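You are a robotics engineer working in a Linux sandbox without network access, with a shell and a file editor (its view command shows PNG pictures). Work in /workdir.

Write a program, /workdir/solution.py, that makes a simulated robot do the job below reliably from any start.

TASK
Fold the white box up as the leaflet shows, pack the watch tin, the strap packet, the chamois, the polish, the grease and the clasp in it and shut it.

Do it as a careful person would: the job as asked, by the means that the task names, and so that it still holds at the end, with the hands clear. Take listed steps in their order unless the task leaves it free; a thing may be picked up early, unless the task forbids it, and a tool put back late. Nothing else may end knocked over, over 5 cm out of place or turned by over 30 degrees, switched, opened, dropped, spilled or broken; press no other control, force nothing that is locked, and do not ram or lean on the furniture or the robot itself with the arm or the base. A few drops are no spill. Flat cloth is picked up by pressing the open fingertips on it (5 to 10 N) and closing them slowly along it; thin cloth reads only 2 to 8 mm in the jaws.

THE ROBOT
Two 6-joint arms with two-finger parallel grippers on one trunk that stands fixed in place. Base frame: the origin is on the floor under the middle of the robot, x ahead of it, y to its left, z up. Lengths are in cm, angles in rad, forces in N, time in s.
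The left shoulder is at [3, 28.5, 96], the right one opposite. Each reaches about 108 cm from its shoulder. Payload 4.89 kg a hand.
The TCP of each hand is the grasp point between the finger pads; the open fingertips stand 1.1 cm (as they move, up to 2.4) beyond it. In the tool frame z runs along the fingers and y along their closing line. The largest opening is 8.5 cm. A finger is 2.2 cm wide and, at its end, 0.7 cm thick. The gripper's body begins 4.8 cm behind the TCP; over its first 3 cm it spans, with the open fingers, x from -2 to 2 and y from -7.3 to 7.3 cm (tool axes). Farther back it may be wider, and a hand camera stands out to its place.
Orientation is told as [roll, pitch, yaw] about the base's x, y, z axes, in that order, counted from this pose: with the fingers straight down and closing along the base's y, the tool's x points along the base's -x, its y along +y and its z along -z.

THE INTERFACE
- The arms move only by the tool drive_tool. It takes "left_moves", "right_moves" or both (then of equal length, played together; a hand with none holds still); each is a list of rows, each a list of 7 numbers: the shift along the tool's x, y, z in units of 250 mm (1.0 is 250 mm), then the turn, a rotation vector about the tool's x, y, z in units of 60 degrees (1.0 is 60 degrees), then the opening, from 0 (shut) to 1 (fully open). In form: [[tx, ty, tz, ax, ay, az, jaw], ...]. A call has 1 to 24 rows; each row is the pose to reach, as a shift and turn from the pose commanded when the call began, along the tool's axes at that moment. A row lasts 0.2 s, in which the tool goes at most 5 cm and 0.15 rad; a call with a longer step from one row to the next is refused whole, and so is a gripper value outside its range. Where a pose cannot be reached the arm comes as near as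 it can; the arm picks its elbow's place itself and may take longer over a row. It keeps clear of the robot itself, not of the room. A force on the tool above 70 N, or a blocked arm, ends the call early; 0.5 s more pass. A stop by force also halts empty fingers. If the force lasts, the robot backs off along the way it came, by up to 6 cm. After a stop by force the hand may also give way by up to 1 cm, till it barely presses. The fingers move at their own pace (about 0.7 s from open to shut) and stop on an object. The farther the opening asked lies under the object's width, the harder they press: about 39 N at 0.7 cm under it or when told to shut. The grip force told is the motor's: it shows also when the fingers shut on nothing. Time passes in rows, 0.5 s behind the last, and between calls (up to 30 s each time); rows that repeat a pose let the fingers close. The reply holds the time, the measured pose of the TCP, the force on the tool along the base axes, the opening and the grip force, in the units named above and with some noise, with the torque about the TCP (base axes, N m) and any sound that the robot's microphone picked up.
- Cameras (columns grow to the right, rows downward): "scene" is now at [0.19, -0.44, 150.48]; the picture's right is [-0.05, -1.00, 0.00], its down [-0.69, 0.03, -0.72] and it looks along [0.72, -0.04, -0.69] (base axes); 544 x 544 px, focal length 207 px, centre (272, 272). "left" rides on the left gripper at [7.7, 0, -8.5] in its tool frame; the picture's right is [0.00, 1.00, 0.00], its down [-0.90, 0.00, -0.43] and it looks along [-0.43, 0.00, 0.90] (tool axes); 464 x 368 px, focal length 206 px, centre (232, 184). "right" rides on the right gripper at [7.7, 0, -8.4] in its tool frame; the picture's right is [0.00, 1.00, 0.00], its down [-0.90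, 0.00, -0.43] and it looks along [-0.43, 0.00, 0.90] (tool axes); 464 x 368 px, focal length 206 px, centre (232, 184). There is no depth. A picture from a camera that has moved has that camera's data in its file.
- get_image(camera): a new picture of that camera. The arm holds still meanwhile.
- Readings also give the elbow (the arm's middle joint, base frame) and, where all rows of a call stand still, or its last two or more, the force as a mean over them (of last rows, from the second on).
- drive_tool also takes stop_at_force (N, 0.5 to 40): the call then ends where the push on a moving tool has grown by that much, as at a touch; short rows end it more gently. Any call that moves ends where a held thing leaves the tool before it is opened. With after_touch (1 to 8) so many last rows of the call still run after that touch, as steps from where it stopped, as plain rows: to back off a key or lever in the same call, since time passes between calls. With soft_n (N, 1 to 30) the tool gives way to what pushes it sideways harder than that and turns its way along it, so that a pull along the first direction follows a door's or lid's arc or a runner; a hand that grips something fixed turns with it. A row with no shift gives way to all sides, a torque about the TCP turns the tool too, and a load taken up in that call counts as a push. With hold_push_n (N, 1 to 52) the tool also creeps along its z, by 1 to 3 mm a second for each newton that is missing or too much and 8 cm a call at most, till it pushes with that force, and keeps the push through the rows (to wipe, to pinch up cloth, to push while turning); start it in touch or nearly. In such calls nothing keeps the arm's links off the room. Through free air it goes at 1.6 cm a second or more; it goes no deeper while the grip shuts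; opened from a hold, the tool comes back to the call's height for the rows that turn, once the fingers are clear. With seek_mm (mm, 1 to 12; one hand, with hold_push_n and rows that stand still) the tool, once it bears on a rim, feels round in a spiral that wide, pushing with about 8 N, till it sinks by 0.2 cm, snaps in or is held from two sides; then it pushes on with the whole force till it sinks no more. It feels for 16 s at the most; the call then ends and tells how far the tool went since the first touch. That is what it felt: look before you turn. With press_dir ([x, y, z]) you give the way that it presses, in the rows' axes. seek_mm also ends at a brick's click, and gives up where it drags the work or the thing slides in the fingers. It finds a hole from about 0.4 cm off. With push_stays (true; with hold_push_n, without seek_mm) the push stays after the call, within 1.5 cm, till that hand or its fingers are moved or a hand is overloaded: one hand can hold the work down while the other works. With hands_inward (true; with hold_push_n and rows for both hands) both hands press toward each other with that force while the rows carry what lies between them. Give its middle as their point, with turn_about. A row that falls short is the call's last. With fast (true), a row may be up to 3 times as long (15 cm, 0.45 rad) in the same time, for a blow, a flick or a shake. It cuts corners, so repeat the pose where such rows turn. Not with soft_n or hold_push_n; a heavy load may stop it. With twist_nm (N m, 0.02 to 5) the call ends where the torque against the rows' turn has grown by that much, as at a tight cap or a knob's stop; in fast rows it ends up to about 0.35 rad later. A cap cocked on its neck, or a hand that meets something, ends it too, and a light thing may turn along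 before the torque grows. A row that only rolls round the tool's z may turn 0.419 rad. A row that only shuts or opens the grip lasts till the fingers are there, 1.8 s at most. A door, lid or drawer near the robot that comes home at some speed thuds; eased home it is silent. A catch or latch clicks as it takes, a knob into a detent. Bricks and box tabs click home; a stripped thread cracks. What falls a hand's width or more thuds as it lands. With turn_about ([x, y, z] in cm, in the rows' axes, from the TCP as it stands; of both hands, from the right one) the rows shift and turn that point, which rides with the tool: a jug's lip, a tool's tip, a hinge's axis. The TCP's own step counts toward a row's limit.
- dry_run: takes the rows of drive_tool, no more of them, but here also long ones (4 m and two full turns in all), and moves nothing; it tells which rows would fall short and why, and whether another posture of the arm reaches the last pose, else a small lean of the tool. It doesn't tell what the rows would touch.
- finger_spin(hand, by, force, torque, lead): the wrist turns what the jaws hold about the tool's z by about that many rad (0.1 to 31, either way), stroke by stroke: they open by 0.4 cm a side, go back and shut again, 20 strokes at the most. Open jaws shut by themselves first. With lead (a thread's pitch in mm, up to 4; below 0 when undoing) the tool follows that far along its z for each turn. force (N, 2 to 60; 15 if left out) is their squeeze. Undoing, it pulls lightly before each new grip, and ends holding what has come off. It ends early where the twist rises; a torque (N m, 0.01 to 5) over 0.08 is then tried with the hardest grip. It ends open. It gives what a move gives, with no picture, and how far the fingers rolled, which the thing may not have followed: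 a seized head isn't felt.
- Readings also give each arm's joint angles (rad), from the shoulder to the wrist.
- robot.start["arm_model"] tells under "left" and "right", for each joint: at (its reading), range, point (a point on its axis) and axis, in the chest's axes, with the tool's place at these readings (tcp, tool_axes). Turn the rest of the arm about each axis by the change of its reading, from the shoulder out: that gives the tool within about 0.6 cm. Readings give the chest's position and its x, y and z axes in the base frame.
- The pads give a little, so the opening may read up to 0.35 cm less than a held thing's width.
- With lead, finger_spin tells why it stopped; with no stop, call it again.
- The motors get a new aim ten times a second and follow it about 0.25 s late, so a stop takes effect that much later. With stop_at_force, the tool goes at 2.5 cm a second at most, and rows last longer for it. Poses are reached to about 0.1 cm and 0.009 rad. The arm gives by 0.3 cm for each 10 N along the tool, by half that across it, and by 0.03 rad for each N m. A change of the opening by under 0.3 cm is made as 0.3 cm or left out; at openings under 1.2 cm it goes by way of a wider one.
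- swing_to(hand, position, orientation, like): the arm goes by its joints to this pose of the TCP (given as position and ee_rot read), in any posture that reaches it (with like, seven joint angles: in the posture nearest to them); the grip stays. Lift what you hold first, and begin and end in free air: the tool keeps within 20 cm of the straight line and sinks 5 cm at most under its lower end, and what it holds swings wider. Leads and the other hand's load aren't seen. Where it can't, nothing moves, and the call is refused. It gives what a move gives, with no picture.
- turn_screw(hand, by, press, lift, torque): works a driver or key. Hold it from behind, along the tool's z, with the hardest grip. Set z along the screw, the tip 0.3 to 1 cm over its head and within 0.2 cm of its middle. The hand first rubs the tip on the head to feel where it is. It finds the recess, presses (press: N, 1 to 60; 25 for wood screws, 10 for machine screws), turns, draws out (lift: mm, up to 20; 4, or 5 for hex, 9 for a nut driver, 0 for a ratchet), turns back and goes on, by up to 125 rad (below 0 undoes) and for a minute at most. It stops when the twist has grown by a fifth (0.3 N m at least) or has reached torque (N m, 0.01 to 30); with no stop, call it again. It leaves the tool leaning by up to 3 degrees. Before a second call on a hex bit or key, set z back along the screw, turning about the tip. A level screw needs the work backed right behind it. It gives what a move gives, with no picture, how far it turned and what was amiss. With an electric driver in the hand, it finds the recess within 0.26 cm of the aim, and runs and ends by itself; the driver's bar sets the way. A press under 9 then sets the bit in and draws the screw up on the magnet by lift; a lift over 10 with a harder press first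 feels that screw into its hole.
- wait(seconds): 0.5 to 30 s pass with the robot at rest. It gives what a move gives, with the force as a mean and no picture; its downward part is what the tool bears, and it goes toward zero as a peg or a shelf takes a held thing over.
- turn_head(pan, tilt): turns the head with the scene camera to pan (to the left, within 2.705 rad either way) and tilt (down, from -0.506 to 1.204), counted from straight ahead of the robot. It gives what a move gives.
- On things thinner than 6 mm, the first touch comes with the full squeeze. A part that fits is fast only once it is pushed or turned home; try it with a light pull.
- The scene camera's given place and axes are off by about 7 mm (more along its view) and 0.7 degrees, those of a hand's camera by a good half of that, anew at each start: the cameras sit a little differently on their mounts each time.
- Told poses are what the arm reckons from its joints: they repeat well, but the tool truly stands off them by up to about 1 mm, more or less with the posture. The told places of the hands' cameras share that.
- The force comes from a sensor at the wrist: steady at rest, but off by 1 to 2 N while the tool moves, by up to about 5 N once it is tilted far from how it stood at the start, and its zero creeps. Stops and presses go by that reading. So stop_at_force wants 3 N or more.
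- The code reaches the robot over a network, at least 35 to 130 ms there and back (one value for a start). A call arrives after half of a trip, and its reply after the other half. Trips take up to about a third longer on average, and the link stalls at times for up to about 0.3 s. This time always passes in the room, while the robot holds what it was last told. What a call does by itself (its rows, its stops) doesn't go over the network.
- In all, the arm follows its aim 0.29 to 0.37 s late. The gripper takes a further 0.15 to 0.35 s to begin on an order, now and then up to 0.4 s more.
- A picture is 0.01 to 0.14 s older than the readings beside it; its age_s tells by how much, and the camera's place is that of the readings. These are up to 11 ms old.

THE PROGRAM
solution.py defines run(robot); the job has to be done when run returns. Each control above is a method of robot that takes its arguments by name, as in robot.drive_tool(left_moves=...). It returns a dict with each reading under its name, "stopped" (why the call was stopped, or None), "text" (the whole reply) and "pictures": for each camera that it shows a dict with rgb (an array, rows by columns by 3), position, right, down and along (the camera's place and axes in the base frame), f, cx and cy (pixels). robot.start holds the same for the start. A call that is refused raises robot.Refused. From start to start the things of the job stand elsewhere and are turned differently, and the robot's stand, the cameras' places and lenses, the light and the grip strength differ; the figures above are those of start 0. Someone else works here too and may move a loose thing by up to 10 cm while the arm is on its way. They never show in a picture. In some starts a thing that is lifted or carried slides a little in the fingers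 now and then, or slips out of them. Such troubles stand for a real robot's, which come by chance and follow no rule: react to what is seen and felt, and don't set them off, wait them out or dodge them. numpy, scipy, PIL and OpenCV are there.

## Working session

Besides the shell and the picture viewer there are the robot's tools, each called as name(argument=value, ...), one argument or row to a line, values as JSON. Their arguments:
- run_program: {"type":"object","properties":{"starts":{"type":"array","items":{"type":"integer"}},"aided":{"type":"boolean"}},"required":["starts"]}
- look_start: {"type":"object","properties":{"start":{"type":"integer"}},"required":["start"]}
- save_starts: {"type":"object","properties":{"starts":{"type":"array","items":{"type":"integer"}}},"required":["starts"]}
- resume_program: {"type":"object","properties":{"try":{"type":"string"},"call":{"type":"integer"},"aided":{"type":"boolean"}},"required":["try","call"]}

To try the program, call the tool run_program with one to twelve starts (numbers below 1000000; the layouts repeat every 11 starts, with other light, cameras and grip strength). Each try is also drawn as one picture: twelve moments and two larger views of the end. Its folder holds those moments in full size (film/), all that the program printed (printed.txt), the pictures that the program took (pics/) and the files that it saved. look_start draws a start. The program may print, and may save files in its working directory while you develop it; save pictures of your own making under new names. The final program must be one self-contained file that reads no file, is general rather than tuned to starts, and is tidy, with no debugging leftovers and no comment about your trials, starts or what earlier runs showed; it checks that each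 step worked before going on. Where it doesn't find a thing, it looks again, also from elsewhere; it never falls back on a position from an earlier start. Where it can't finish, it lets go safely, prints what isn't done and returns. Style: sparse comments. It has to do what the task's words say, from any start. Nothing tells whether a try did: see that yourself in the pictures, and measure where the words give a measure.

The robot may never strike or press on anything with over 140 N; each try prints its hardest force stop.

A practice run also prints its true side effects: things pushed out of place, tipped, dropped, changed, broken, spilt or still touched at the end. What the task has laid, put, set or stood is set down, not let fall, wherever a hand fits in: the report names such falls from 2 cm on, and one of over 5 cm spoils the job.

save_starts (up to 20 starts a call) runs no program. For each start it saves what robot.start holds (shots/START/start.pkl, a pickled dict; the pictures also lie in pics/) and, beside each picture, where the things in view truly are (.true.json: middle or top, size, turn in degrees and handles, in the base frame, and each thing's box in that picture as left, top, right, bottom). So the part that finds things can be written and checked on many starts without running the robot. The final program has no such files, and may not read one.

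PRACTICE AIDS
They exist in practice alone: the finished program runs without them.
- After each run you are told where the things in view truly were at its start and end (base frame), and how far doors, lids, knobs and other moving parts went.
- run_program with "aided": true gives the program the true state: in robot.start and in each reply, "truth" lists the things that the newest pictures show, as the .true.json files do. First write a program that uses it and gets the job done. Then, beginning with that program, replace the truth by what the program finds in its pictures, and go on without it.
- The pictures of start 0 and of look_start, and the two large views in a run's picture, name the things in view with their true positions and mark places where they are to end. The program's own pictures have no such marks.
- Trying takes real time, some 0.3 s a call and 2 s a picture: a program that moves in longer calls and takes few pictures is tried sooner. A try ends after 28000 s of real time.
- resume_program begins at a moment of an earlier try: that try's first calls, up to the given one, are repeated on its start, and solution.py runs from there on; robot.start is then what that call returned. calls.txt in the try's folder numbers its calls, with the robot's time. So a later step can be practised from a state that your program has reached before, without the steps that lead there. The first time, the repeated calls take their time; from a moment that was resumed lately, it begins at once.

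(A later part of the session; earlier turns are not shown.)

```bash
cd /workdir; ls; wc -l src/*; ls runs | tail -15; cat runs/061_start304/log.txt | head -120
```

```text
dev
mk.sh
pics
runs
shots
solution.py
src
start0
tmp
  267 src/a_rig.py
   87 src/b_box.py
  249 src/c_sight.py
  321 src/d_fold.py
  112 src/e_things.py
  105 src/f_porter.py
  390 src/g_job.py
    4 src/z_run.txt
 1535 total
059_start211
059_start212
059_start213
060_start210
061_start300
061_start301
061_start302
061_start303
061_start304
061_start305
061_start306
061_start307
061_start308
061_start309
061_start310
== find the blank and the things call 0 t 0.0 cpu 0
 q 0.89 x=79.75 y=-16.51 z=74.00 yaw=19.77 [ 59.25 -69.25] [123.5  50.5] err [-0.23  0.08  0.  ] -0.2  [ 0.43 -0.18  0.33  0.59  0.22 -0.48 -0.07] [ 0.26 -0.49 -0.96  0.22  0.08  0.26 -0.2 ]
   watch tin 31 score 1.13 [ 69.   -40.75  74.  ] [-0.3   0.15] 0 
   strap packet 31 score 0.60 [ 88.75 -53.    74.  ] [-0.35  0.3 ] 1 
   chamois 31 score 0.98 [86.   20.25 74.  ] [-0.5   0.15] -1 
   polish 31 score 0.59 [ 93.5  -39.25  74.  ] [-1.    0.15] 0 
   grease 31 score 0.38 [94.    4.75 74.  ] [-0.9  -0.05] 0 
   clasp 31 score 0.85 [84.   27.25 74.  ] [-0.6   0.15] 4 
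== fold up the first side call 31 t 44.6 cpu 13
 look 34 over_blank q 1.00 79.7 -16.5 19.7 err [-0.24  0.07  0.  ] -0.2 
== set the watch tin aside call 34 t 57.2 cpu 13
   watch tin 36 score 1.19 [ 69.   -40.85  74.  ] [-0.3   0.05] 0 
   convey right tilt 0 jaw 8.0 turn -4 to [ 69.   -45.    76.34] 4
    grip 5.36 18.0
    grip 5.36 17.7
    grip 5.36 17.7
   watch tin 44 score 1.20 [ 69. -45.  74.] [-0.3  0. ] 0 
== set the chamois aside call 45 t 73.6 cpu 13
   chamois 47 score 1.27 [86.3  20.15 74.  ] [-0.2   0.05] -1 
   convey left tilt 0 jaw 6.2 turn 2 to [74.   26.5  76.62] 4
    grip 3.6 17.2
    grip 3.6 16.7
    grip 3.6 16.7
   chamois 55 score 1.30 [73.9 26.5 74. ] [-0.3  0. ] 0 
== set the grease aside call 56 t 92.4 cpu 15
   grease 58 score 0.64 [94.5   4.85 74.  ] [-0.4   0.05] 0 
   convey left tilt 20 jaw 6.0 turn 17 to [88.52 33.85 76.87] 4
    grip 3.36 18.5
    grip 3.36 17.6
    grip 3.36 17.6
   grease 66 score 0.67 [89.1 34.  74. ] [-0.4  0. ] 0 
 look 70 over_blank q 1.00 79.7 -16.5 19.7 err [-0.25  0.08  0.  ] -0.2 
    touch 15 74.54 [-1.1  0.2  1.2]
 look 77 over_blank q 0.91 72.5 -16.5 15.8 err [-0.27  0.12  0.  ] -0.0 
    touch 15 74.55 [-0.9  0.3  1.6]
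 look 84 over_blank q 0.90 71.5 -16.4 15.3 err [-0.24  0.05  0.  ] 0.2 
    touch 28 74.77 [-0.9  0.2  1.4]
 look 90 over_blank q 0.99 71.5 -16.4 15.4 err [-0.22  0.09  0.  ] 0.3 
 look 95 over_blank q 0.85 71.8 -16.3 14.5 SL=75 err [-0.19  0.15  0.  ] 0.3 ELf=-31/-14
== fold up the second side call 96 t 172.4 cpu 16
 look 99 over_blank q 0.87 71.7 -16.3 14.4 err [-0.25  0.15  0.  ] 0.2 ELf=-31/-14 ELb=-31/-14
 look 109 over_tray q 0.93 61.9 -0.2 -89.9 err [-0.05 -0.24  0.  ] 0.1 ELf=-31/-13 ELb=-31/-14
    touch 15 74.5 [ 1.  -0.2  0.4]
 look 115 over_tray q 0.71 61.9 -0.2 -90.0 err [ 0.   -0.24  0.  ] 0.0 ELf=-31/-13 ELb=-31/-14
 look 120 over_tray q 0.69 62.0 -0.2 -90.1 SR=80 err [-0.03 -0.21  0.  ] -0.1 ELf=-31/-13 ELb=-31/-14 ERb=-31/-35
== fold in the right ears call 121 t 228.7 cpu 17
 look 124 over_tray q 0.83 61.9 -0.1 -90.1 err [-0.13 -0.31  0.  ] -0.1 ELf=-31/-13 ELb=-31/-14
    touch 15 74.48 [ 0.9 -0.2  0.4]
 look 130 over_tray q 0.74 62.0 -0.1 -90.2 SR=80 err [-0.06 -0.23  0.  ] -0.2 ELf=-31/-13 ELb=-31/-14 ERb=-31/-35
 look 137 over_tray q 0.75 62.1 -0.1 -90.3 SR=75 ERb=90 ERf=84 err [-0.05 -0.25  0.  ] -0.1 ELf=-31/-13 ELb=-31/-14
== fold in the left ears call 138 t 266.3 cpu 17
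 look 141 over_tray q 0.73 62.0 -0.1 -90.4 err [-0.11 -0.29  0.  ] -0.1 
    touch 15 74.56 [-0.3 -0.2  1.9]
 look 147 over_tray q 0.79 62.0 -0.1 -90.3 SL=74 err [-0.13 -0.28  0.  ] -0.0 ELb=-31/-14
 look 154 over_tray q 0.84 62.1 -0.1 -90.2 SL=73 ELb=90 ELf=84 err [-0.03 -0.3   0.  ] -0.2 
== roll the front wall over and lock it call 155 t 303.3 cpu 18
 look 158 over_tray q 0.80 62.1 -0.2 -90.1 err [-0.04 -0.24  0.  ] -0.1 
    touch 15 74.55 [-0.6  0.5  1.9]
 look 167 over_tray q 0.72 62.2 -0.2 -90.1 err [-0.   -0.18  0.  ] -0.1 SL=88/92
  stopped 175 stopped in row 6 (right hand): the held thing left the tool; the commanded 
179 - [ 0.51 -7.98  2.74] lean 55 gap 1.47 g2 F [ 3.  3. -0.] M [ 0.28 -0.06] 89.3 71.3 102.0 tab [-7.44  0.2 ]
180 20 [ 0.48 -7.91  1.94] lean 54 gap 1.47 g2 F [-0.  3. 18.] M [ 0.33 -0.62] 89.3 71.4 102.0 tab [-7.44  0.2 ]
181 2 [ 0.48 -8.06  1.93] lean 54 gap 0.91 g37 F [-0.  3.  3.] M [ 0.18 -1.1 ] 90.0 69.3 110.7 tab [-8.03  0.18]
182 52 [ 0.47 -8.04  1.9 ] lean 54 gap 0.91 g37 F [ 2. -4. 51.] M [-0.08 -0.9 ] 89.9 70.6 109.5 tab [-8.03  0.16]
   heard: click, click
183 52 [ 0.65 -7.92  1.37] lean 52 gap 1.41 g0 F [ 2.  1. 51.] M [ 0.12 -2.22] 90.3 91.9 87.2 tab [-7.9 -0.1]
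184 - [ 0.34 -8.41  3.07] lean 58 gap 2.11 g0 F [ 1. -0. -0.] M [0.14 0.11] 89.4 92.1 87.1 tab [-7.91 -0.09]
185 - [ 0.69 -8.38  8.98] lean 58 gap 2.11 g0 F [ 0. -1. -1.] M [0.17 0.1 ] 89.4 92.1 87.1 tab [-7.91 -0.09]
  stopped 186 stopped in row 4 (left hand): the held thing left the tool; the commanded p
 look 190 over_tray q 0.73 62.1 0.0 -90.6 err [-0.03 -0.27  0.  ] 0.2 top=87/92 inner=92/87 ERf=84/90
  front q [0.73 0.51] clicks 2 err [-0.03 -0.27  0.  ] 0.2 top=87/92 inner=92/87 ERf=84/90
== raise the back wall and the lid call 190 t 383.0 cpu 19
 look 193 over_tray q 0.72 62.1 0.0 -90.6 err [-0.04 -0.25  0.  ] 0.2 top=87/92 inner=92/87 ERf=84/90
 look 212 beside_box q 0.16 70.0 -0.0 -90.6 lid=32 back=40 err [-3.77 11.26  0.  ] -1.4 back=40/27 lid=32/-1
FAILED the box does not show as it should ['raise_lid:1477', 'look:1595', 'look:1255']
== raise the back wall and the lid call 214 t 435.6 cpu 22
 look 217 over_tray q 0.38 59.2 -3.6 -89.6 err [-0.07  0.51  0.  ] -0.3 back=35/27 lid=41/-1
 look 236 beside_box q 0.85 69.7 -3.7 -89.9 lid=31 back=43 err [-0.02 -0.33  0.  ] 0.1 
== bend the flap call 236 t 480.8 cpu 25
 look 239 beside_box q 0.80 69.7 -3.7 -89.9 lid=31 back=43 err [-0.02 -0.33  0.  ] 0.1 
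 look 249 beside_box q 0.80 69.7 -3.7 -89.9 lid=31 flap=57 back=37 err [-0.04 -0.33  0.  ] 0.1 
== fold in the wings call 249 t 511.7 cpu 28
 look 252 beside_box q 0.78 69.7 -3.7 -89.9 lid=31 back=37 err [-0.04 -0.33  0.  ] 0.1 
 look 272 beside_box q 0.72 69.3 -3.6 -90.3 lid=34 WL=93 WR=94 back=37 err [-0.05 -0.32  0.  ] -0.3 
== pack the watch tin call 272 t 581.5 cpu 32
 look 275 beside_box q 0.73 69.3 -3.6 -90.3 err [-0.02 -0.33  0.  ] -0.3 
   watch tin 277 score 1.21 [ 69.1 -45.   74. ] [-0.2  0. ] 0 
   convey right tilt 0 jaw 8.0 turn 90 to [67.35 -8.57 76.64] 6
    grip 5.36 17.9
 look 283 beside_box q 0.60 69.3 -3.7 -90.4 err [ 0.11 -0.33  0.  ] -0.1 top=87/94 inner=92/85 back=34/38 ELf=84/90 ERf=84/90
    grip 5.36 18.1
    grip 5.36 18.1
   watch tin 288 score 0.83 [67.55 -8.27 74.3 ] [0.15 0.03] 0 off 0.36
 look 291 beside_box q 0.75 69.3 -3.6 -90.3 err [-0.04 -0.34  0.  ] -0.3 
== pack the strap packet call 291 t 610.1 cpu 33
 look 294 beside_box q 0.74 69.3 -3.6 -90.3 err [-0.04 -0.34  0.  ] -0.3 
   strap packet 296 score 0.89 [ 89.15 -53.4   74.  ] [ 0.05 -0.1 ] 1 
   convey right tilt 0 jaw 5.4 turn 12 to [68.28 -0.05 76.99] 6
    grip 2.72 22.3
 look 303 beside_box q 0.73 69.3 -3.7 -90.3 err [ 0.11 -0.32  0.  ] 0.0 top=87/94 inner=92/85 back=35/38 ELf=84/90 ERf=84/90
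    grip 2.72 22.5
    grip 2.72 22.5
   strap packet 308 score 1.03 [68.38 -0.05 74.3 ] [ 0.18 -0.05] 0 off 0.13
 look 311 beside_box q 0.73 69.3 -3.6 -90.4 err [-0.03 -0.34  0.  ] -0.4 
== pack the chamois call 311 t 641.8 cpu 35
 look 314 beside_box q 0.78 69.3 -3.6 -90.3 err [-0.01 -0.33  0.  ] -0.3 
   chamois 316 score 1.30 [73.9 26.5 74. ] [-0.3  0. ] 0 
   convey left tilt 0 jaw 6.2 turn 21 to [73.39  0.6  76.92] 6
    grip 3.6 17.2
 look 322 beside_box q 0.72 69.3 -3.5 -90.1 err [-0.14 -0.35  0.  ] 0.2 top=87/94 inner=92/85 back=34/38 lid=36/32 ELf=84/90
    grip 3.6 17.2
    grip 3.6 17.2
   chamois 327 score 1.31 [73.49  0.6  74.3 ] [-0.11  0.1 ] 0 off 0.11
 look 330 beside_box q 0.71 69.3 -3.6 -90.3 err [-0.04 -0.33  0.  ] -0.3 
== pack the polish call 330 t 666.6 cpu 37
 look 333 beside_box q 0.71 69.3 -3.5 -90.3 err [-0.05 -0.33  0.  ] -0.3 
   polish 335 score 0.87 [ 94.2  -39.35  74.  ] [-0.3   0.05] 0 
   convey right tilt 0 jaw 6.4 turn -0 to [72.64 -8.37 76.89] 6
    grip 3.76 17.8
 look 341 beside_box q 0.67 69.3 -3.7 -90.4 err [ 0.09 -0.33  0.  ] -0.1 top=87/94 inner=92/85 back=34/38 lid=36/32 ERf=84/90
```

```bash
cd /workdir; cat src/d_fold.py
```

```text
WORKING_LID = 44, 34


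def outward(a):
    """The direction of a panel of the box's front that is folded up by a."""
    return np.array([0, -cos(a), sin(a)])


def backward(a):
    return np.array([0, cos(a), sin(a)])


def on_inner_wall(front, rolled, r, top_most=75):
    """The point of the inner wall's outside at r from its crease."""
    crease = [0, -HALF_V, CARD / 2] + WALL * outward(front) + TOP * outward(front + min(rolled, top_most))
    return crease + r * outward(front + rolled) - CARD / 2 * outward(front + rolled + 90)


def on_lid(back, lid, r, inward=0, u=0):
    crease = [u, HALF_V, CARD / 2] + WALL * backward(back)
    return crease + r * backward(back + lid) + inward * backward(back + lid + 90)


class Folder:
    """The hand motions that fold the box. The card springs back, so each crease is overbent."""

    def __init__(self, rig, box):
        self.rig, self.box = rig, box

    def touch_floor(self, s, u, v, lean):
        R = frame(-Z * cos(lean) + s * V * sin(lean), -s * V)
        self.rig.go(s, self.box.at([u, v, 10], R), self.box.at([u, v, 1.8], R, step=3))
        if self.rig.go(s, self.box.at([u, v, -0.8], R, step=0.3), stop_at_force=4):
            raise Failed('the fingers did not meet the card')

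    def hold_floor(self, s, u, v, lean=15):
        self.touch_floor(s, u, v, lean)
        self.rig.press(s, 26, 5, push_stays=True)

    def drag(self, s, by):
        self.touch_floor(s, 0, 1, 15)
        self.rig.go(s, *[self.rig.shifted(s, 0)] * 3, self.rig.shifted(s, by * 1.08, step=0.8), hold_push_n=8)
        self.rig.rise(s, 10)

    def carry(self, s, stations):
        """Takes the box by its raised side s and slides it through the stations."""
        rig, box, a = self.rig, self.box, self.box.state['side', s]
        up, root = s * U * cos(a) + Z * sin(a), np.array([s * HALF_U, 4, CARD / 2])
        R = box.frame(-up, -V)
        rig.go(s, box.at(root + up * 9, R, 3.4), box.at(root + up * 2, R, 3.4, 2))
        rig.grip(s, 0)
        if rig.gap(s) > 0.12:
            p, R = box.local(rig.aim[s].p), box.axes.T @ R
            ways = [Way(at.world(p + Z * 0.25), at.axes @ R) for at in stations]
            rig.go(s, *ways, ways[-1], Way(stations[-1].world(p)))
            box.state |= stations[-1].state
        rig.grip(s, 2.55)
        rig.go(s, rig.shifted(s, -7 * rig.aim[s].R[:, 2], step=3))

    def fold_side(self, s, v):
        """A fingertip comes up under the side at v, where it overhangs the table, and lays it over."""
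        box = self.box

        def behind(a, step=1.4):
            lean, r = np.clip((150 - a) * 0.6, 0, 30), np.interp(a, [60, 110], [3.7, 4.2])
            p = [s * (HALF_U + r * cos(a) + 0.15 * sin(a)), np.interp(a, [50, 120], [v, 1.5]),
                 0.15 + r * sin(a) - 0.15 * cos(a)]
            return box.at(p, box.frame(-Z * cos(lean) - s * U * sin(lean), s * U), step=step, edge=-1.1)

        R = behind(0).R
        under = [box.at([s * u, v, z], R, step=step, edge=-1.1)
                 for u, z, step in ((17, 9, 4.5), (17, 1, 4.5), (16.5, -1.5, 1.5), (15.3, -2, 1), (14.2, -1, 1))]
        self.rig.go(s, *under, *map(behind, range(0, 131, 10)), *[behind(a, 1) for a in np.linspace(135, 172, 7)])
        self.rig.go(s, *map(behind, (160, 150, 140, 130, 120, 110, 100, 93, 86, 79, 72, 60)),
                    box.at([s * 14.5, 1.5, 10], R))

    def fold_ear(self, s, e):
        """The inner finger sweeps the ear round, then the jaws close on it and the side."""
        box, out, along = self.box, s * U, e * V
        R, gap = box.frame(-Z, -V), 1.2 if e > 0 else 2.2

        def sweep(a, clear=0):
            p = [s * (HALF_U + 0.3), e * 8.2, 2] + 3.6 * (along * cos(a) - out * sin(a))
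            p += (0.15 + clear) * (out * cos(a) + along * sin(a))
            return p + out * (3.8 + 0.38 * np.clip(3 * cos(a), -1, 1)) + along * 1.1 * np.clip(3 * sin(a), -1, 1)

        pinch = np.array([s * (HALF_U + 0.15 - gap / 2), e * 5.2, 2])
        self.rig.go(s, box.at(sweep(-50, 1.5) + Z * 7, R, 6.8), box.at(sweep(-50, 1.5), R, 6.8),
                    *[box.at(sweep(a), R, 6.8, 1.8) for a in np.linspace(-50, 135, 12)],
                    box.at(pinch + out * 0.5, R, 5.3, 1), *[box.at(pinch, R, gap, 1)] * 4)
        self.rig.go(s, *[box.at(pinch + out * 0.3, R, 3.8, 1)] * 2, box.at(pinch + out * 0.3 + Z * 7, R, 3.8, 2))

    def brace(self, s):
        """One finger presses the floor down while the other keeps the side upright."""
        R = self.box.frame(-Z * cos(20) - V * sin(20), -V)
        self.rig.go(s, *[self.box.at([s * u, 5.5, z], R, 7, step, -1.1)
                         for u, z, step in ((8.75, 9, 4.5), (8.75, 1.2, 2), (6.95, 1, 0.6), (6.95, 0.4, 0.3))])
        self.rig.press(s, 35, push_stays=True)

    def unbrace(self, s):
        out = self.box.axes @ U * s * 0.6
        self.rig.go(s, self.rig.shifted(s, out + Z * 1.8, step=1), self.rig.shifted(s, out + Z * 10))
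        self.rig.sync(s)

    def roll_wall(self, s):
        """One finger raises the front wall and tips its top over while the other keeps the side
        upright. Then the jaws turn across the wall and close on it, which folds the inner wall down."""
        box = self.box

        def spread(p, swing, tilt, gap=OPEN, step=1, pitch=0, on_side=False):
            flat = np.array([s * cos(swing), sin(swing), 0])
            y, z = flat * cos(tilt) - Z * sin(tilt), -Z * cos(tilt) - flat * sin(tilt)
            x = np.array([s * sin(swing), -cos(swing), 0])
            p = np.array(p, float)
            if on_side:
                p[0] = s * (HALF_U + 0.15 + 1.1 * abs(sin(swing))) - y[0] * (gap + 0.38)
            return box.at(p + y * (gap / 2 + 0.38), box.frame(z * cos(pitch) - x * sin(pitch), x), gap, step)

        def pusher(front, rolled, r, tilt):
            return on_inner_wall(front, rolled, r) + [s * 6.6, -1.15, 0.38 * sin(tilt)]

        ways = [spread([s * 6.6, v, z], 0, 0, step=step, pitch=30)
                for v, z, step in ((-22.5, 9, 4.5), (-22.5, -2, 3), (-19.2, -1.9, 1))]
        for f in np.linspace(0, 1, 11):
            p = pusher(80 * f, 0, 3.3, 0) - Z * 0.55 * (1 - f)
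            ways.append(spread(p, 38 * f, 36 * f, step=1.6, pitch=30 - 15 * f))
        p = pusher(90, 0, 3, 36)
        self.rig.go(s, *ways, spread(p, 38, 36, pitch=15))
        self.rig.go(s, spread(p, 38, 36, step=0.4, pitch=15, on_side=True))

        ways = []
        for rolled in range(10, 81, 10):
            p = pusher(90, rolled, np.interp(rolled, [0, 30, 60, 80], [3, 3.8, 4.3, 5]), 25)
            tilt, rest = np.degrees(np.arcsin(np.clip((p[2] - 3.4) / 8.9, 0.1, 0.62))), max(0, 1 - rolled / 60)
            ways.append(spread(p, 38 * rest, tilt, step=0.4, pitch=15 * rest, on_side=True))
        self.rig.go(s, *ways)
        p = np.array([s * (HALF_U + 0.05 - 8.88 * cos(tilt)), p[1] + 0.1, p[2] - 0.2])
        self.rig.go(s, spread(p, 0, tilt, step=0.3), *[spread(p, a, -6) for a in (0, -30, -60, -90)],
                    spread(p, -90, 15))

        def astride(rolled):
            inside = on_inner_wall(90, rolled, np.interp(rolled, [80, 130, 180], [4.2, 3.3, 2.6]), 65) + U * p[0]
            across = inside - [p[0], -HALF_V - 0.2, np.interp(rolled, [90, 140], [3.4, 2.5])]
            tilt = np.degrees(np.arcsin(unit(across)[2]))
            return spread(inside + unit(across) * 0.38, -90, tilt, norm(across), 0.3)

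        self.rig.go(s, *[astride(82)] * 4)
        for first, last in ((85, 120), (125, 150), (155, 165), (170, 180)):
            self.rig.go(s, *[astride(a)._replace(jaw=astride(a + 5).jaw) for a in range(first, last + 1, 5)])

    def seat_tabs(self, s):
        """The jaws hold the tabs over their slots till the palm bears down fully, and then let them go home."""
        rig, box = self.rig, self.box
        R = box.frame(-Z * cos(55) - s * U * sin(55), -s * U)
        rig.go(s, box.at([s * 0.4, -8.05, 2.8], R, 1.36, 0.3))
        for force, jaw in ((20, 1.36), (2, 0), (52, 0), (52, 1.36)) * 3:
            if rig.clicks < 2:
                rig.press(s, force, 7, jaw)
        rig.go(s, box.at([0, -8.3, 3.6], R, 2.1, 0.6))
        rig.rise(s, 6)

    def hold_front_top(self, s, force):
        box, R = self.box, self.box.frame(-Z * cos(62) + V * sin(62), -V)
        self.rig.go(s, box.at([-s * 2, -8.15, 9], R), box.at([-s * 2, -8.15, 5.6], R, 0, 1.5, 1.1))
        self.rig.press(s, force, 7, push_stays=True)

    def lid_finger(self, s, p, slope, u, clear=0):
        """A fingertip from side s behind the point p of the lid."""
        behind = backward(slope - 90) * (0.15 + 0.8 * sin(slope) + clear)
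        under = np.interp(slope, [0, 60, 100], [2.6, 1.6, 0]) * max(0, cos(slope))
        R = self.box.frame(-Z * cos(40) - s * U * sin(40), s * U)
        return self.box.at(p + s * u * U + behind - Z * under, R, 0, 3)

    def lid_stroke(self, s, slope, r=None):
        r = r or np.interp(slope, [40, 160], [11.5, 9.5])
        back = min(90, slope * 0.7)
        return self.lid_finger(s, on_lid(back, slope - back, r), slope, 11.5)

    def pinch_front(self, s):
        box, R = self.box, self.box.frame(-Z, -s * U)
        p = np.array([s * 2, -8.29, 1.8])
        self.rig.go(s, box.at(p + Z * 6, R, 3), box.at(p, R, 3, 2))
        self.rig.go(s, box.at(p, R, 0.85))
        self.rig.grip(s, 0)
        self.expect_card(s, 3)

    def expect_card(self, s, layers=1):
        if abs(self.rig.gap(s) - layers * CARD) > 0.1 + 0.08 * layers:
            raise Failed(f'the {NAME[s]} hand did not get hold of the card')

    def lift_lid(self, s, advance):
        """Hand s, on the front wall, tips the box so that the other can get under the lid, and then
        moves the box farther onto the table."""
        rig, box, other, held = self.rig, self.box, -s, self.rig.aim[s]
        pivot = np.array([0, -8.8, 0])

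        def carried(tilt, dv, dz=0.4):
            Q = rot(box.axes @ U * tilt)
            return Way(box.world(pivot + [0, dv, dz]) + Q @ (held.p - box.world(pivot)), Q @ held.R, 0, 2)

        p = pivot + Z * 0.4 + 30.25 * backward(15)
        beside = self.lid_finger(other, p, 15, 16.5, 1.5)
        rig.go(other, box.at([other * 19, 19, 12], beside.R))
        rig.go(s, carried(0, 0), carried(15, 0))
        rig.go(other, beside, self.lid_finger(other, p, 15, 12.3, 1.5))
        paths = {s: [], other: []}
        for f in np.linspace(0, 1, 22)[1:]:
            tilt = 15 * (1 - f)
            p = pivot + [0, advance * f, 0.4] + 17.45 * backward(tilt) + WALL * backward(tilt + 72 * f)
            paths[s].append(carried(tilt, advance * f))
            paths[other].append(self.lid_finger(other, p + 8 * backward(tilt + 100 * f), tilt + 100 * f, 12.3 - f))
        rig.move(paths)
        rig.go(s, carried(0, advance, 0))
        box.state['x'], box.state['y'], _ = box.world(V * advance)
        rig.go(other, *[self.lid_stroke(other, a, 8) for a in range(90, 29, -10)], self.lid_stroke(other, 22))
        rig.grip(s, 3)
        rig.rise(s, 7)

    def crease_lid(self, s):
        """Bends the back wall and the lid well forward, so that they stay up."""
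        self.rig.go(s, *[self.lid_stroke(s, a) for a in range(30, 161, 10)])
        self.rig.go(s, *[self.lid_stroke(s, a) for a in range(150, 59, -10)],
                    self.box.at([s * 20, 17, 15], self.rig.aim[s].R))

    def catch_lid(self, s, r, u):
        """Waypoints that bring the open jaws round the resting lid's edge, r up from its hinge."""
        back, lid = self.box.state['back'], self.box.state['lid']
        z = -unit(s * U + 0.4 * backward(back + lid + 90) + 0.35 * backward(back + lid))
        R = self.box.frame(z, -backward(back + lid))
        p = on_lid(back, lid, r, u=s * u)
        return [self.box.at(p - z * 9, R, 6.8), self.box.at(p, R, 6.8, 2)]

    def bend_flap(self, s):
        box, back, lid = self.box, *WORKING_LID

        def pinch(bent, eased=0, jaw=0, away=0, step=2):
            runs = backward(back + lid - 2 * eased + bent)
            z = -unit(runs + 1.3 * s * U)
            p = on_lid(back - eased, lid - eased, LID, u=s * 5) + runs * 2 - z * away
            return box.at(p, box.frame(z, s * U - runs), jaw, step)

        self.rig.go(s, *self.catch_lid(s, LID + 2, 5.3), pinch(0, 0, 6.8, step=1))
        self.rig.go(s, *[pinch(0, jaw=0.85)] * 4, *[pinch(0)] * 3)
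        self.expect_card(s)
        self.rig.go(s, *[pinch(a, a / 7) for a in range(10, 121, 10)])
        self.rig.go(s, *[pinch(a, (a - 77) / 2.4) for a in range(110, 59, -10)], *[pinch(60, -7, 3.8)] * 3,
                    pinch(60, -4, 3.8, 8, 3))

    def fold_wings(self):
        """Each wing is bent, pressed flat on the lid and set upright while the other hand holds the lid."""
        rig, box, back, lid = self.rig, self.box, *WORKING_LID

        def pinch(s, bent, jaw=0, away=0, step=2):
            runs = s * U * cos(bent) + backward(back + lid + 90) * sin(bent)
            z = -backward(back + lid) * cos(44) - runs * sin(44)
            return box.at(on_lid(back, lid, 8, u=s * 9.7) + runs * 1.9 - z * away, box.frame(z, runs), jaw, step)

        def clamp(s, u, outer, inner, step=1, r=8.5):
            p = on_lid(back, lid, r, (outer + inner) / 2, s * u)
            return box.at(p, pinch(s, 0).R, inner - outer, step, -1.1)

        def beside(s, way):
            return way._replace(p=way.p + box.axes @ [s * 11, -5, 5], step=4.5)

        rig.move({s: [*self.catch_lid(s, 9, 10.3), pinch(s, 0, 6.8, step=1)] for s in NAME})
        rig.move({s: [pinch(s, 0, 0.85)] * 4 + [pinch(s, 0)] * 3 for s in NAME})
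        for s in NAME:
            self.expect_card(s)
            rig.go(s, *[pinch(s, a) for a in np.linspace(8, 108, 14)])
            rig.go(s, *[pinch(s, a) for a in np.linspace(100, 58, 6)], *[pinch(s, 58, 2.55)] * 3,
                   pinch(s, 58, 2.55, 5, 3), clamp(s, 15.5, -2, 2.1, 3, 11), clamp(s, 13, -2, 2.1, 3))
            rig.go(s, clamp(s, 9.2, -2, 2.3, 0.7), clamp(s, 8.8, -0.7, 2.3, 0.7), clamp(s, 7.5, -0.3, 2.3, 0.7))
            rig.go(s, clamp(s, 7, -0.2, 1.7), clamp(s, 6.6, -0.2, 1), *[clamp(s, 6.4, 0.1, 0.1)] * (5 if s < 0 else 20))
        for s in NAME:
            eased = ((6.4, 1.4), (6.4, 1.4), (6.5, 2.6), (6.7, 3.6), (7, 4.6), (7.5, 5.5), (10, 5.5))
            rig.go(s, *[clamp(s, u, -0.3, inner) for u, inner in eased], clamp(s, 13, -0.5, 5.5, 2),
                   clamp(s, 15, -0.5, 5.5, 3, 11))
            rig.go(s, pinch(s, 93, 4.7, 7, 3), pinch(s, 93, 4.7), *[pinch(s, 93, 0.85)] * 3, *[pinch(s, 93)] * 3)
        rig.move({s: [pinch(s, 93, 2.55)] * 4 + [pinch(s, 93, 2.55, 7, 3), beside(s, pinch(s, 93, 2.55, 7))]
                  for s in NAME})

    def shut_lid(self, s):
        """Hand s holds the box, then tucks the flap in. The other stands the back wall up, which takes
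        the wings inside, and keeps it upright with one finger while its second finger lowers the lid."""
        rig, box, other, u = self.rig, self.box, -s, -s * 8.3

        def push(back, lid, gap=0, roll=0, clear=0, out=0, r=7, step=1.2):
            p = on_lid(back, lid, r, -0.15 - clear, u + other * out)
            p += backward(-roll) * (gap / 2 + 0.75 * np.clip((180 - back - lid - roll) / 30, 0, 1))
            return box.at(p, box.frame(-backward(90 - roll) * cos(42) + s * U * sin(42), -s * U), gap, step, 1.1)

        def corner(lid, clear=0, behind=0):
            span = [0, HALF_V + 0.2 + behind, 3.3 + clear] - on_lid(90, lid, 7, -0.15 - clear)
            return push(90, lid, norm(span), np.degrees(np.arctan2(-span[2], span[1])), clear)

        def finger(u, v, z, step, edge=0):
            return box.at([u, v, z], box.frame(-Z * cos(8) + V * sin(8), -V), 0, step, edge)

        def on_flap(bent, dv=0, step=0.6):
            end = on_lid(90, 65, LID) + FLAP * backward(155 + bent)
            return finger(u * 0.75, end[1] - 0.25 + dv, max(5.35, end[2] - 1), step, -1.1)

        back, lid = box.state['back'] - 5, box.state['lid'] - 5
        rig.go(other, push(back, lid, clear=2, out=12, r=8, step=4.5), push(back, lid, clear=2, out=4, step=3),
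               push(back, lid, clear=2))
        self.hold_front_top(s, 25)
        rig.go(other, *[push(b, 24.5) for b in (40, 55, 70, 82, 91)])
        opening = ((26, 2, 8), (28, 4, 16), (30, 6, 24), (36, 8, 30), (45, 8.4, 33), (55, 8.2, 35))
        rig.go(other, *[push(91, *step) for step in opening], *[corner(65)] * 2)
        rig.go(s, rig.shifted(s, box.axes @ [0, -0.3, 1.3], step=1), rig.shifted(s, box.axes @ [0, -5, 2], step=2),
               on_flap(60, -3, 2), on_flap(55, -0.5))
        rig.sync(s)
        rig.go(s, *map(on_flap, range(60, 106, 9)))
        rig.move({s: [finger(u * 0.75, -7.35, z, 2, -1.1) for z in (6, 5.5, 5.35, 5.35, 5.35, 5.35)],
                  other: [corner(a) for a in (68, 71, 74, 77, 80, 82)]})
        rig.go(s, finger(u * 0.75, -9.5, 6, 1), finger(u * 0.5, -9.5, 10, 2), finger(0, -6.3, 9.5, 2),
               finger(0, -6.3, 4.85, 0.6))
        rig.go(other, corner(82, 0.5, 0.5), Way(corner(82, 4, 1).p + box.axes @ [other * 12, 0, 6], step=4))
        rig.rise(s, 10)
```

```bash
cd /workdir; cat src/g_job.py
```

```text
WORKING_INSET = 2.9
SIDES = [('side', s) for s in NAME]
WINGS = [('wing', s) for s in NAME]
FRONT_LOCKED = dict(front=90, top=87, inner=92) | dict.fromkeys(SIDES, 91)
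FRONT_SPRUNG = dict(front=52, top=42, inner=57) | dict.fromkeys(SIDES, 80)


class Job:
    def __init__(self, robot):
        self.robot, self.rig = robot, Rig(robot)
        self.cameras, self.things, self.surveys = {s: Camera() for s in NAME}, things_to_pack(), 0
        self.box = Box(85, 0, 75, 0)
        self.fold, self.porter = Folder(self.rig, self.box), Porter(self.rig, self.box, self.things)
        self.table = self.lead = self.room = None

    def steps(self):
        return [('find the blank and the things', self.explore),
                ('fold up the first side', self.raise_first_side),
                ('fold up the second side', self.raise_second_side),
                ('fold in the right ears', partial(self.tuck_ears, RIGHT)),
                ('fold in the left ears', partial(self.tuck_ears, LEFT)),
                ('roll the front wall over and lock it', self.close_front),
                ('raise the back wall and the lid', self.raise_lid),
                ('bend the flap', self.bend_flap),
                ('fold in the wings', self.fold_wings),
                *[(f'pack the {thing.name}', partial(self.pack, thing)) for thing in self.things],
                ('shut the lid', self.shut)]

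    def run(self):
        steps = self.steps()
        for k, (name, step) in enumerate(steps):
            if not self.attempt(name, step):
                print('Not done:', '; '.join(name for name, _ in steps[k:]))
                return
        print('The box is folded, packed and shut.')

    def attempt(self, name, action, tries=4):
        for _ in range(tries):
            try:
                action()
                return True
            except Failed as why:
                print(f'Trying to {name}: {why}.')
                self.let_go()
        return False

    def let_go(self):
        rig = self.rig
        for s in NAME:
            with suppress(Failed):
                rig.sync(s)
                if rig.aim[s].p[2] < self.box.state['z'] + 24:
                    rig.grip(s, min(OPEN, rig.gap(s) + 1.5))
                    rig.go(s, rig.shifted(s, -4 * rig.aim[s].R[:, 2], step=2))
                    rig.rise(s, 8)
        for s in NAME if self.table else ():
            with suppress(Failed):
                self.visit({s: self.aside(s)})

    def aside(self, s):
        return Way(np.array([self.table.edge + 1, -s * 38, self.table.z + 26]), frame(-Z, -U), OPEN)

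    def over_blank(self, s):
        middle = self.box.world([0, 4, 0])
        return eye_at(np.array([self.table.edge + 1.5, middle[1] / 2 - s * 14, middle[2] + 35]), middle)

    def over_tray(self, s):
        return self.box.eye([s * 13, -5, 33], [s * 2, 0, 0])

    def beside_box(self, s):
        return self.box.eye([s * 29, -4, 32], [s * 2, 7, 6])

    def visit(self, ways):
        obstacles = self.table and self.porter.obstacles()
        self.rig.move({s: self.rig.route(s, way, obstacles) or [way, way] for s, way in ways.items()})

    def view(self, s):
        picture = self.robot.get_image(camera=NAME[s])['pictures'][NAME[s]]
        return View(picture, self.cameras[s], np.vstack([*self.rig.balls().values()]))

    def survey(self):
        """Pictures of the whole table, from other places each time."""
        views, shift = [], (0, 5, -4)[self.surveys % 3]
        self.surveys += 1
        for x, y, z, to_x, to_y in ((64, 22, 114, 72, 19), (70, 18, 112, 93, 12), (76, 40, 110, 90, 41),
                                    (62, 42, 110, 68, 43)):
            self.visit({s: eye_at(np.array([x - shift, -s * (y + abs(shift)), z]), np.array([to_x, -s * to_y, 75]))
                        for s in NAME})
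            views += map(self.view, NAME)
        return views

    def look(self, pose, hands, panels=()):
        """Finds the box anew from these hands' cameras, with the angles of the panels."""
        self.visit({s: pose(s) for s in hands})
        views, fits = [self.view(s) for s in hands], []
        doubt = PLACE | (dict(back=5, lid=5) if self.box.state['back'] else {})
        for lost in (False, True):
            box = self.box.changed({})
            if lost:
                search(box, views, range(-30, 31, 3), 13)
            if 'lid' in panels:
                measure_lid(box, views)
            fit(box, views, doubt)
            for panel in panels:
                if panel != 'lid':
                    measure(box, views, panel, range(-45 if 'ear' in panel else 0, 121, 3))
            fits.append((fit(box, views, doubt | dict.fromkeys(panels, 4), reaches=(4, 2, 2)), box))
            if fits[0][0] > 0.58:
                break
        share, box = max(fits, key=lambda found: found[0])
        if share < 0.36:
            raise Failed('the box does not show as it should')
        self.box.state |= box.state
        return views

    def expect(self, panels, low, high):
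        for panel in panels:
            if not low < self.box.state[panel] < high:
                raise Failed(f'the {panel if isinstance(panel, str) else panel[0]} stands at '
                             f'{self.box.state[panel]:.0f} degrees')

    def explore(self):
        """Finds the blank, calibrates the cameras on it and then finds the table and the things."""
        box, views = self.box, self.survey()
        trials = [Box(85, 0, z, 0) for z in range(69, 82, 3)]
        box.state |= max(trials, key=lambda trial: search(trial, views, range(0, 360, 4), 32)).state
        if fit(box, views, PLACE | dict(z=3), reaches=(14, 10, 6)) < 0.3:
            raise Failed('the blank does not show')
        self.table = self.rig.table = Table(views, box)
        middle, more = box.world([0, 6, 0]), []
        for s in NAME:
            self.visit({-s: self.aside(-s)})
            for x, y, z, up in ((5, 8, 26, s * V), (0, 10, 38, -U), (9, 20, 24, -s * V), (-5, 3, 20, -U)):
                place = np.array([self.table.edge + x, -s * y, self.table.z + z])
                self.visit({s: eye_at(place, middle + V * (place[1] - middle[1]) / 2, up)})
                more.append(self.view(s))
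        self.visit({s: self.aside(s) for s in NAME})
        mounts = [camera.mount for camera in self.cameras.values()]
        if fit(box, views + more, PLACE | dict(z=1), mounts, (9, 6, 4, 3, 2, 2)) < 0.8:
            raise Failed('the pictures of the blank do not agree')
        self.table = self.rig.table = Table(views + more, box)
        self.lead = LEFT if cos(box.state['yaw']) > 0 else RIGHT
        self.spot_things(self.things, views)

    def spot_things(self, things, views):
        for thing in things:
            if not thing.find(views, self.table.grid.middle, 62, self.table.open_at):
                raise Failed(f'the {thing.name} does not show')

    def stations(self, box):
        """The box's way to its working place, with its front over the table's edge."""
        x, y, yaw = (box.state[k] for k in ('x', 'y', 'yaw'))
        n = int(np.clip(abs(wrap(-90 - yaw)) / 4 + abs(y), 4, 24))
        return [box.changed(dict(x=np.interp(f, [0, 0.6], [x, self.table.edge + WORKING_INSET]),
                                 y=np.interp(f, [0.5, 1], [y, 0]), yaw=yaw + wrap(-90 - yaw) * min(1, f * 1.15)))
                for f in np.linspace(0, 1, n)]

    def make_room(self, boxes):
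        """Sets aside the things that lie where the box or the fingers will pass."""
        grid = self.table.grid
        swept = grid.mask(corners for box in boxes for corners in box.solids()) | (abs(grid.points[..., 1]) < 18)
        self.room = cv2.distanceTransform(1 - swept, cv2.DIST_L2, 5) * grid.cell
        crowd = [thing for thing in self.things if sample(self.room, grid.px(thing.solid())).min() < 3]
        for thing in crowd:
            if not self.attempt(f'set the {thing.name} aside', partial(self.park, thing)):
                raise Failed(f'the {thing.name} stays in the way')
        return crowd

    def park(self, thing):
        table, reach = self.table, thing.length / 2
        spots = table.grid.points[table.holds(table.grid.points, reach + 3) & (self.room > reach + 4.5)][::3]
        room = self.porter.obstacles(thing).query(spots + Z)[0] - reach
        spots, room = spots[room > 1.5], room[room > 1.5]
        order = np.argsort(norm(spots - thing.p, axis=1) + 12 * np.maximum(0, 4.5 - room))
        plan = self.approach(thing, partial(self.porter.to_spots, thing, spots[order]))
        if not plan:
            raise Failed('no hand can take it')
        self.convey(thing, plan)
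        self.visit({plan.s: self.aside(plan.s)})

    def sight(self, thing, s):
        """Finds the thing anew in a close view, else on the whole table, and after a mishap its neighbours too."""
        views, others = [self.view(s)], [other for other in self.things if other is not thing]
        if not thing.find(views, thing.p, 13, self.table.open_at):
            self.visit({s: self.aside(s) for s in NAME})
            views = self.survey()
            self.spot_things([thing], views)
        for other in others:
            if thing.mishaps and norm(other.p - thing.p) < 16:
                other.find(views, other.p, 10, self.table.open_at)
        tops = [other.p[2] + other.height for other in others if thing.mishaps and other.covers(thing.p)]
        thing.p[2] = max([self.table.z + CARD * self.inside(thing), *tops])

    def inside(self, thing):
        return (abs(self.box.local(thing.solid()))[:, :2] < (HALF_U + 0.6, HALF_V + 0.6)).all()

    def approach(self, thing, goals):
        """Brings a hand before the thing and returns a plan made from its view there, or None."""
        seen = None
        for _ in range(6):
            plan = self.porter.plan(thing, goals())
            if not plan or seen == plan.s and norm(self.rig.aim[seen].p - plan.look[-1].p) < 2 \
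                    and norm(turn_of(self.rig.aim[seen].R @ plan.grasp.R.T)) < 20:
                return plan
            if seen == -plan.s:
                self.visit({seen: self.aside(seen)})
            seen = plan.s
            self.rig.go(seen, *plan.look)
            self.sight(thing, seen)
        raise Failed('it does not show in the same place twice')

    def convey(self, thing, plan, line_up=None):
        """Takes the thing, carries it, sets it down and sees where it lies."""
        rig, s, trouble = self.rig, plan.s, None
        offset, floor = plan.grasp.R.T @ (thing.p - plan.grasp.p), plan.carry[-1].p[2] - 0.9
        try:
            self.porter.take(thing, plan)
            rig.laden = True
            rig.go(s, *[way._replace(jaw=None) for way in plan.carry[:-1]])
            if line_up:
                line_up(s, rig.aim[s].R @ offset)
            if not self.porter.holding(s):
                raise Failed('it slipped out of the fingers')
        except Failed as why:
            trouble = why
            thing.mishaps.append(plan.across)
        rig.laden = False
        thing.p[:2], thing.yaw = (rig.aim[s].p + rig.aim[s].R @ offset)[:2], thing.yaw + plan.turn
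        self.porter.set_down(s, floor, plan.width)
        rig.rise(s, 11)
        self.sight(thing, s)
        if trouble:
            raise trouble

    def hold(self, s, *spot):
        self.visit({-s: self.aside(-s)})
        self.fold.hold_floor(s, *spot)

    def release(self, s):
        self.rig.rise(s, 10)

    def raise_side(self, s, v, pose):
        ears = [('ear', s, e) for e in (-1, 1)]
        self.look(pose, [s])
        if self.box.world([s * 15.05, v, 0])[0] > self.table.edge - 3:
            raise Failed('the side does not overhang the table')
        self.fold.fold_side(s, v)
        self.box.state |= {('side', s): 80} | dict.fromkeys(ears, -31)
        self.look(pose, [s], [('side', s)])
        self.release(-s)
        self.expect([('side', s)], 62, 105)

    def raise_first_side(self):
        s, box = self.lead, self.box
        v = -7 if sin(box.state['yaw']) < -0.65 else 5.5
        for _ in range(5):
            self.visit({s: self.aside(s)})
            self.look(self.over_blank, [-s])
            by = self.table.edge - 4.2 - box.world([s * 15.05, v, 0])[0]
            dragged = box.changed(dict(x=box.state['x'] + by))
            if self.make_room([box, *self.stations(dragged)]):
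                continue
            if abs(by) < 0.7:
                break
            self.fold.drag(-s, U * by)
            box.state['x'] += by
        self.hold(-s, -s * 4, -6.5, 28)
        self.raise_side(s, v, self.over_blank)

    def square_up(self, hand):
        """Makes sure that the box lies at its working place, and looks at it from the hand."""
        s, state = self.lead, self.box.state
        for _ in range(4):
            turned = abs(wrap(state['yaw'] + 90)) < 20
            self.visit({-hand: self.aside(-hand)})
            self.look(self.over_tray if turned else self.over_blank, [hand])
            off = state['x'] - self.table.edge - WORKING_INSET, state['y'], wrap(state['yaw'] + 90)
            if (np.abs(off) < (1, 2.5, 4)).all():
                return
            if not self.make_room(self.stations(self.box)):
                self.visit({-s: self.aside(-s)})
                self.fold.carry(s, self.stations(self.box))
        raise Failed('the box does not come to its working place')

    def raise_second_side(self):
        s = self.lead
        self.square_up(s)
        self.hold(s, s * 2.5, 1.5)
        self.raise_side(-s, -7, self.over_tray)

    def tuck_ears(self, s):
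        ears = [('ear', s, e) for e in (1, -1)]
        self.square_up(-s)
        self.hold(-s, -s * 5, 3)
        self.look(self.over_tray, [s], [('side', s)])
        for ear in ears:
            if self.box.state[ear] < 72:
                self.fold.fold_ear(s, ear[2])
                self.box.state[ear] = 87
        self.look(self.over_tray, [s], [('side', s), *ears])
        self.release(-s)
        self.expect(ears, 72, 110)

    def close_front(self):
        state = self.box.state
        self.square_up(RIGHT)
        self.hold(RIGHT, 5, 3)
        self.fold.brace(LEFT)
        self.release(RIGHT)
        state['side', LEFT] = 88
        self.look(self.over_tray, [RIGHT])
        self.rig.clicks = 0
        self.fold.roll_wall(RIGHT)
        state |= FRONT_SPRUNG
        self.fold.seat_tabs(RIGHT)
        self.fold.unbrace(LEFT)
        state |= FRONT_LOCKED if self.rig.clicks else {}
        self.visit({LEFT: self.aside(LEFT)})
        views = self.look(self.over_tray, [RIGHT])
        state |= max(FRONT_LOCKED, FRONT_SPRUNG, key=lambda angles: fit(self.box.changed(angles), views, PLACE))
        self.expect(['front'], 80, 100)
        if not self.rig.clicks:
            raise Failed('the tabs did not click home')

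    def raise_lid(self):
        self.visit({LEFT: self.aside(LEFT)})
        self.look(self.over_tray, [RIGHT])
        self.fold.pinch_front(RIGHT)
        self.fold.lift_lid(RIGHT, max(70, self.table.edge + 8.5) - self.box.state['x'])
        self.fold.hold_front_top(RIGHT, 30)
        self.fold.crease_lid(LEFT)
        self.release(RIGHT)
        self.box.state |= dict(back=40, lid=32)
        self.look(self.beside_box, NAME, ['lid'])
        self.expect(['back', 'lid'], 20, 60)

    def bend_flap(self):
        self.look(self.beside_box, NAME, ['lid'])
        self.fold.hold_front_top(RIGHT, 30)
        self.fold.bend_flap(LEFT)
        self.release(RIGHT)
        self.box.state['flap'] = 59
        self.look(self.beside_box, NAME, ['lid', 'flap'])
        self.expect(['flap'], 40, 95)

    def fold_wings(self):
        self.look(self.beside_box, NAME, ['lid'])
        self.fold.fold_wings()
        self.box.state |= dict.fromkeys(WINGS, 93)
        self.look(self.beside_box, NAME, ['lid', *WINGS])
        self.expect(WINGS, 85, 110)

    def misplaced(self, thing):
        askew = 0 if thing.round else wrap(thing.yaw + 90 - self.box.state['yaw'] - thing.across, 180)
        return norm(self.box.local(thing.p) - thing.spot) + abs(sin(askew)) * thing.length / 2

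    def pack(self, thing):
        def line_up(s, offset):
            before = self.box.changed({})
            self.look(self.beside_box, [-s])
            if norm(self.box.world(thing.spot) - before.world(thing.spot)) < 0.9:
                self.box.state |= before.state
            by = self.box.world(thing.spot) - self.rig.aim[s].p - offset
            self.rig.go(s, *[self.rig.shifted(s, by * [1, 1, 0])] * 2)

        for _ in range(3):
            self.look(self.beside_box, NAME)
            if self.misplaced(thing) < 0.8 or self.inside(thing) and len(thing.mishaps) > 2:
                return
            plan = self.approach(thing, partial(self.porter.to_box, thing))
            if plan:
                self.convey(thing, plan, line_up)
            elif self.inside(thing):
                self.things.remove(thing)
                return
            else:
                self.park(thing)
        if not self.inside(thing):
            raise Failed('it does not lie in the box')

    def shut(self):
        state = self.box.state
        self.look(self.beside_box, NAME, ['lid'])
        self.fold.shut_lid(RIGHT)
        state |= dict(back=88, lid=93, flap=87)
        self.look(self.beside_box, NAME, ['lid'])
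        if state['back'] < 80 or state['back'] + state['lid'] < 176:
            raise Failed('the lid stays open')
```

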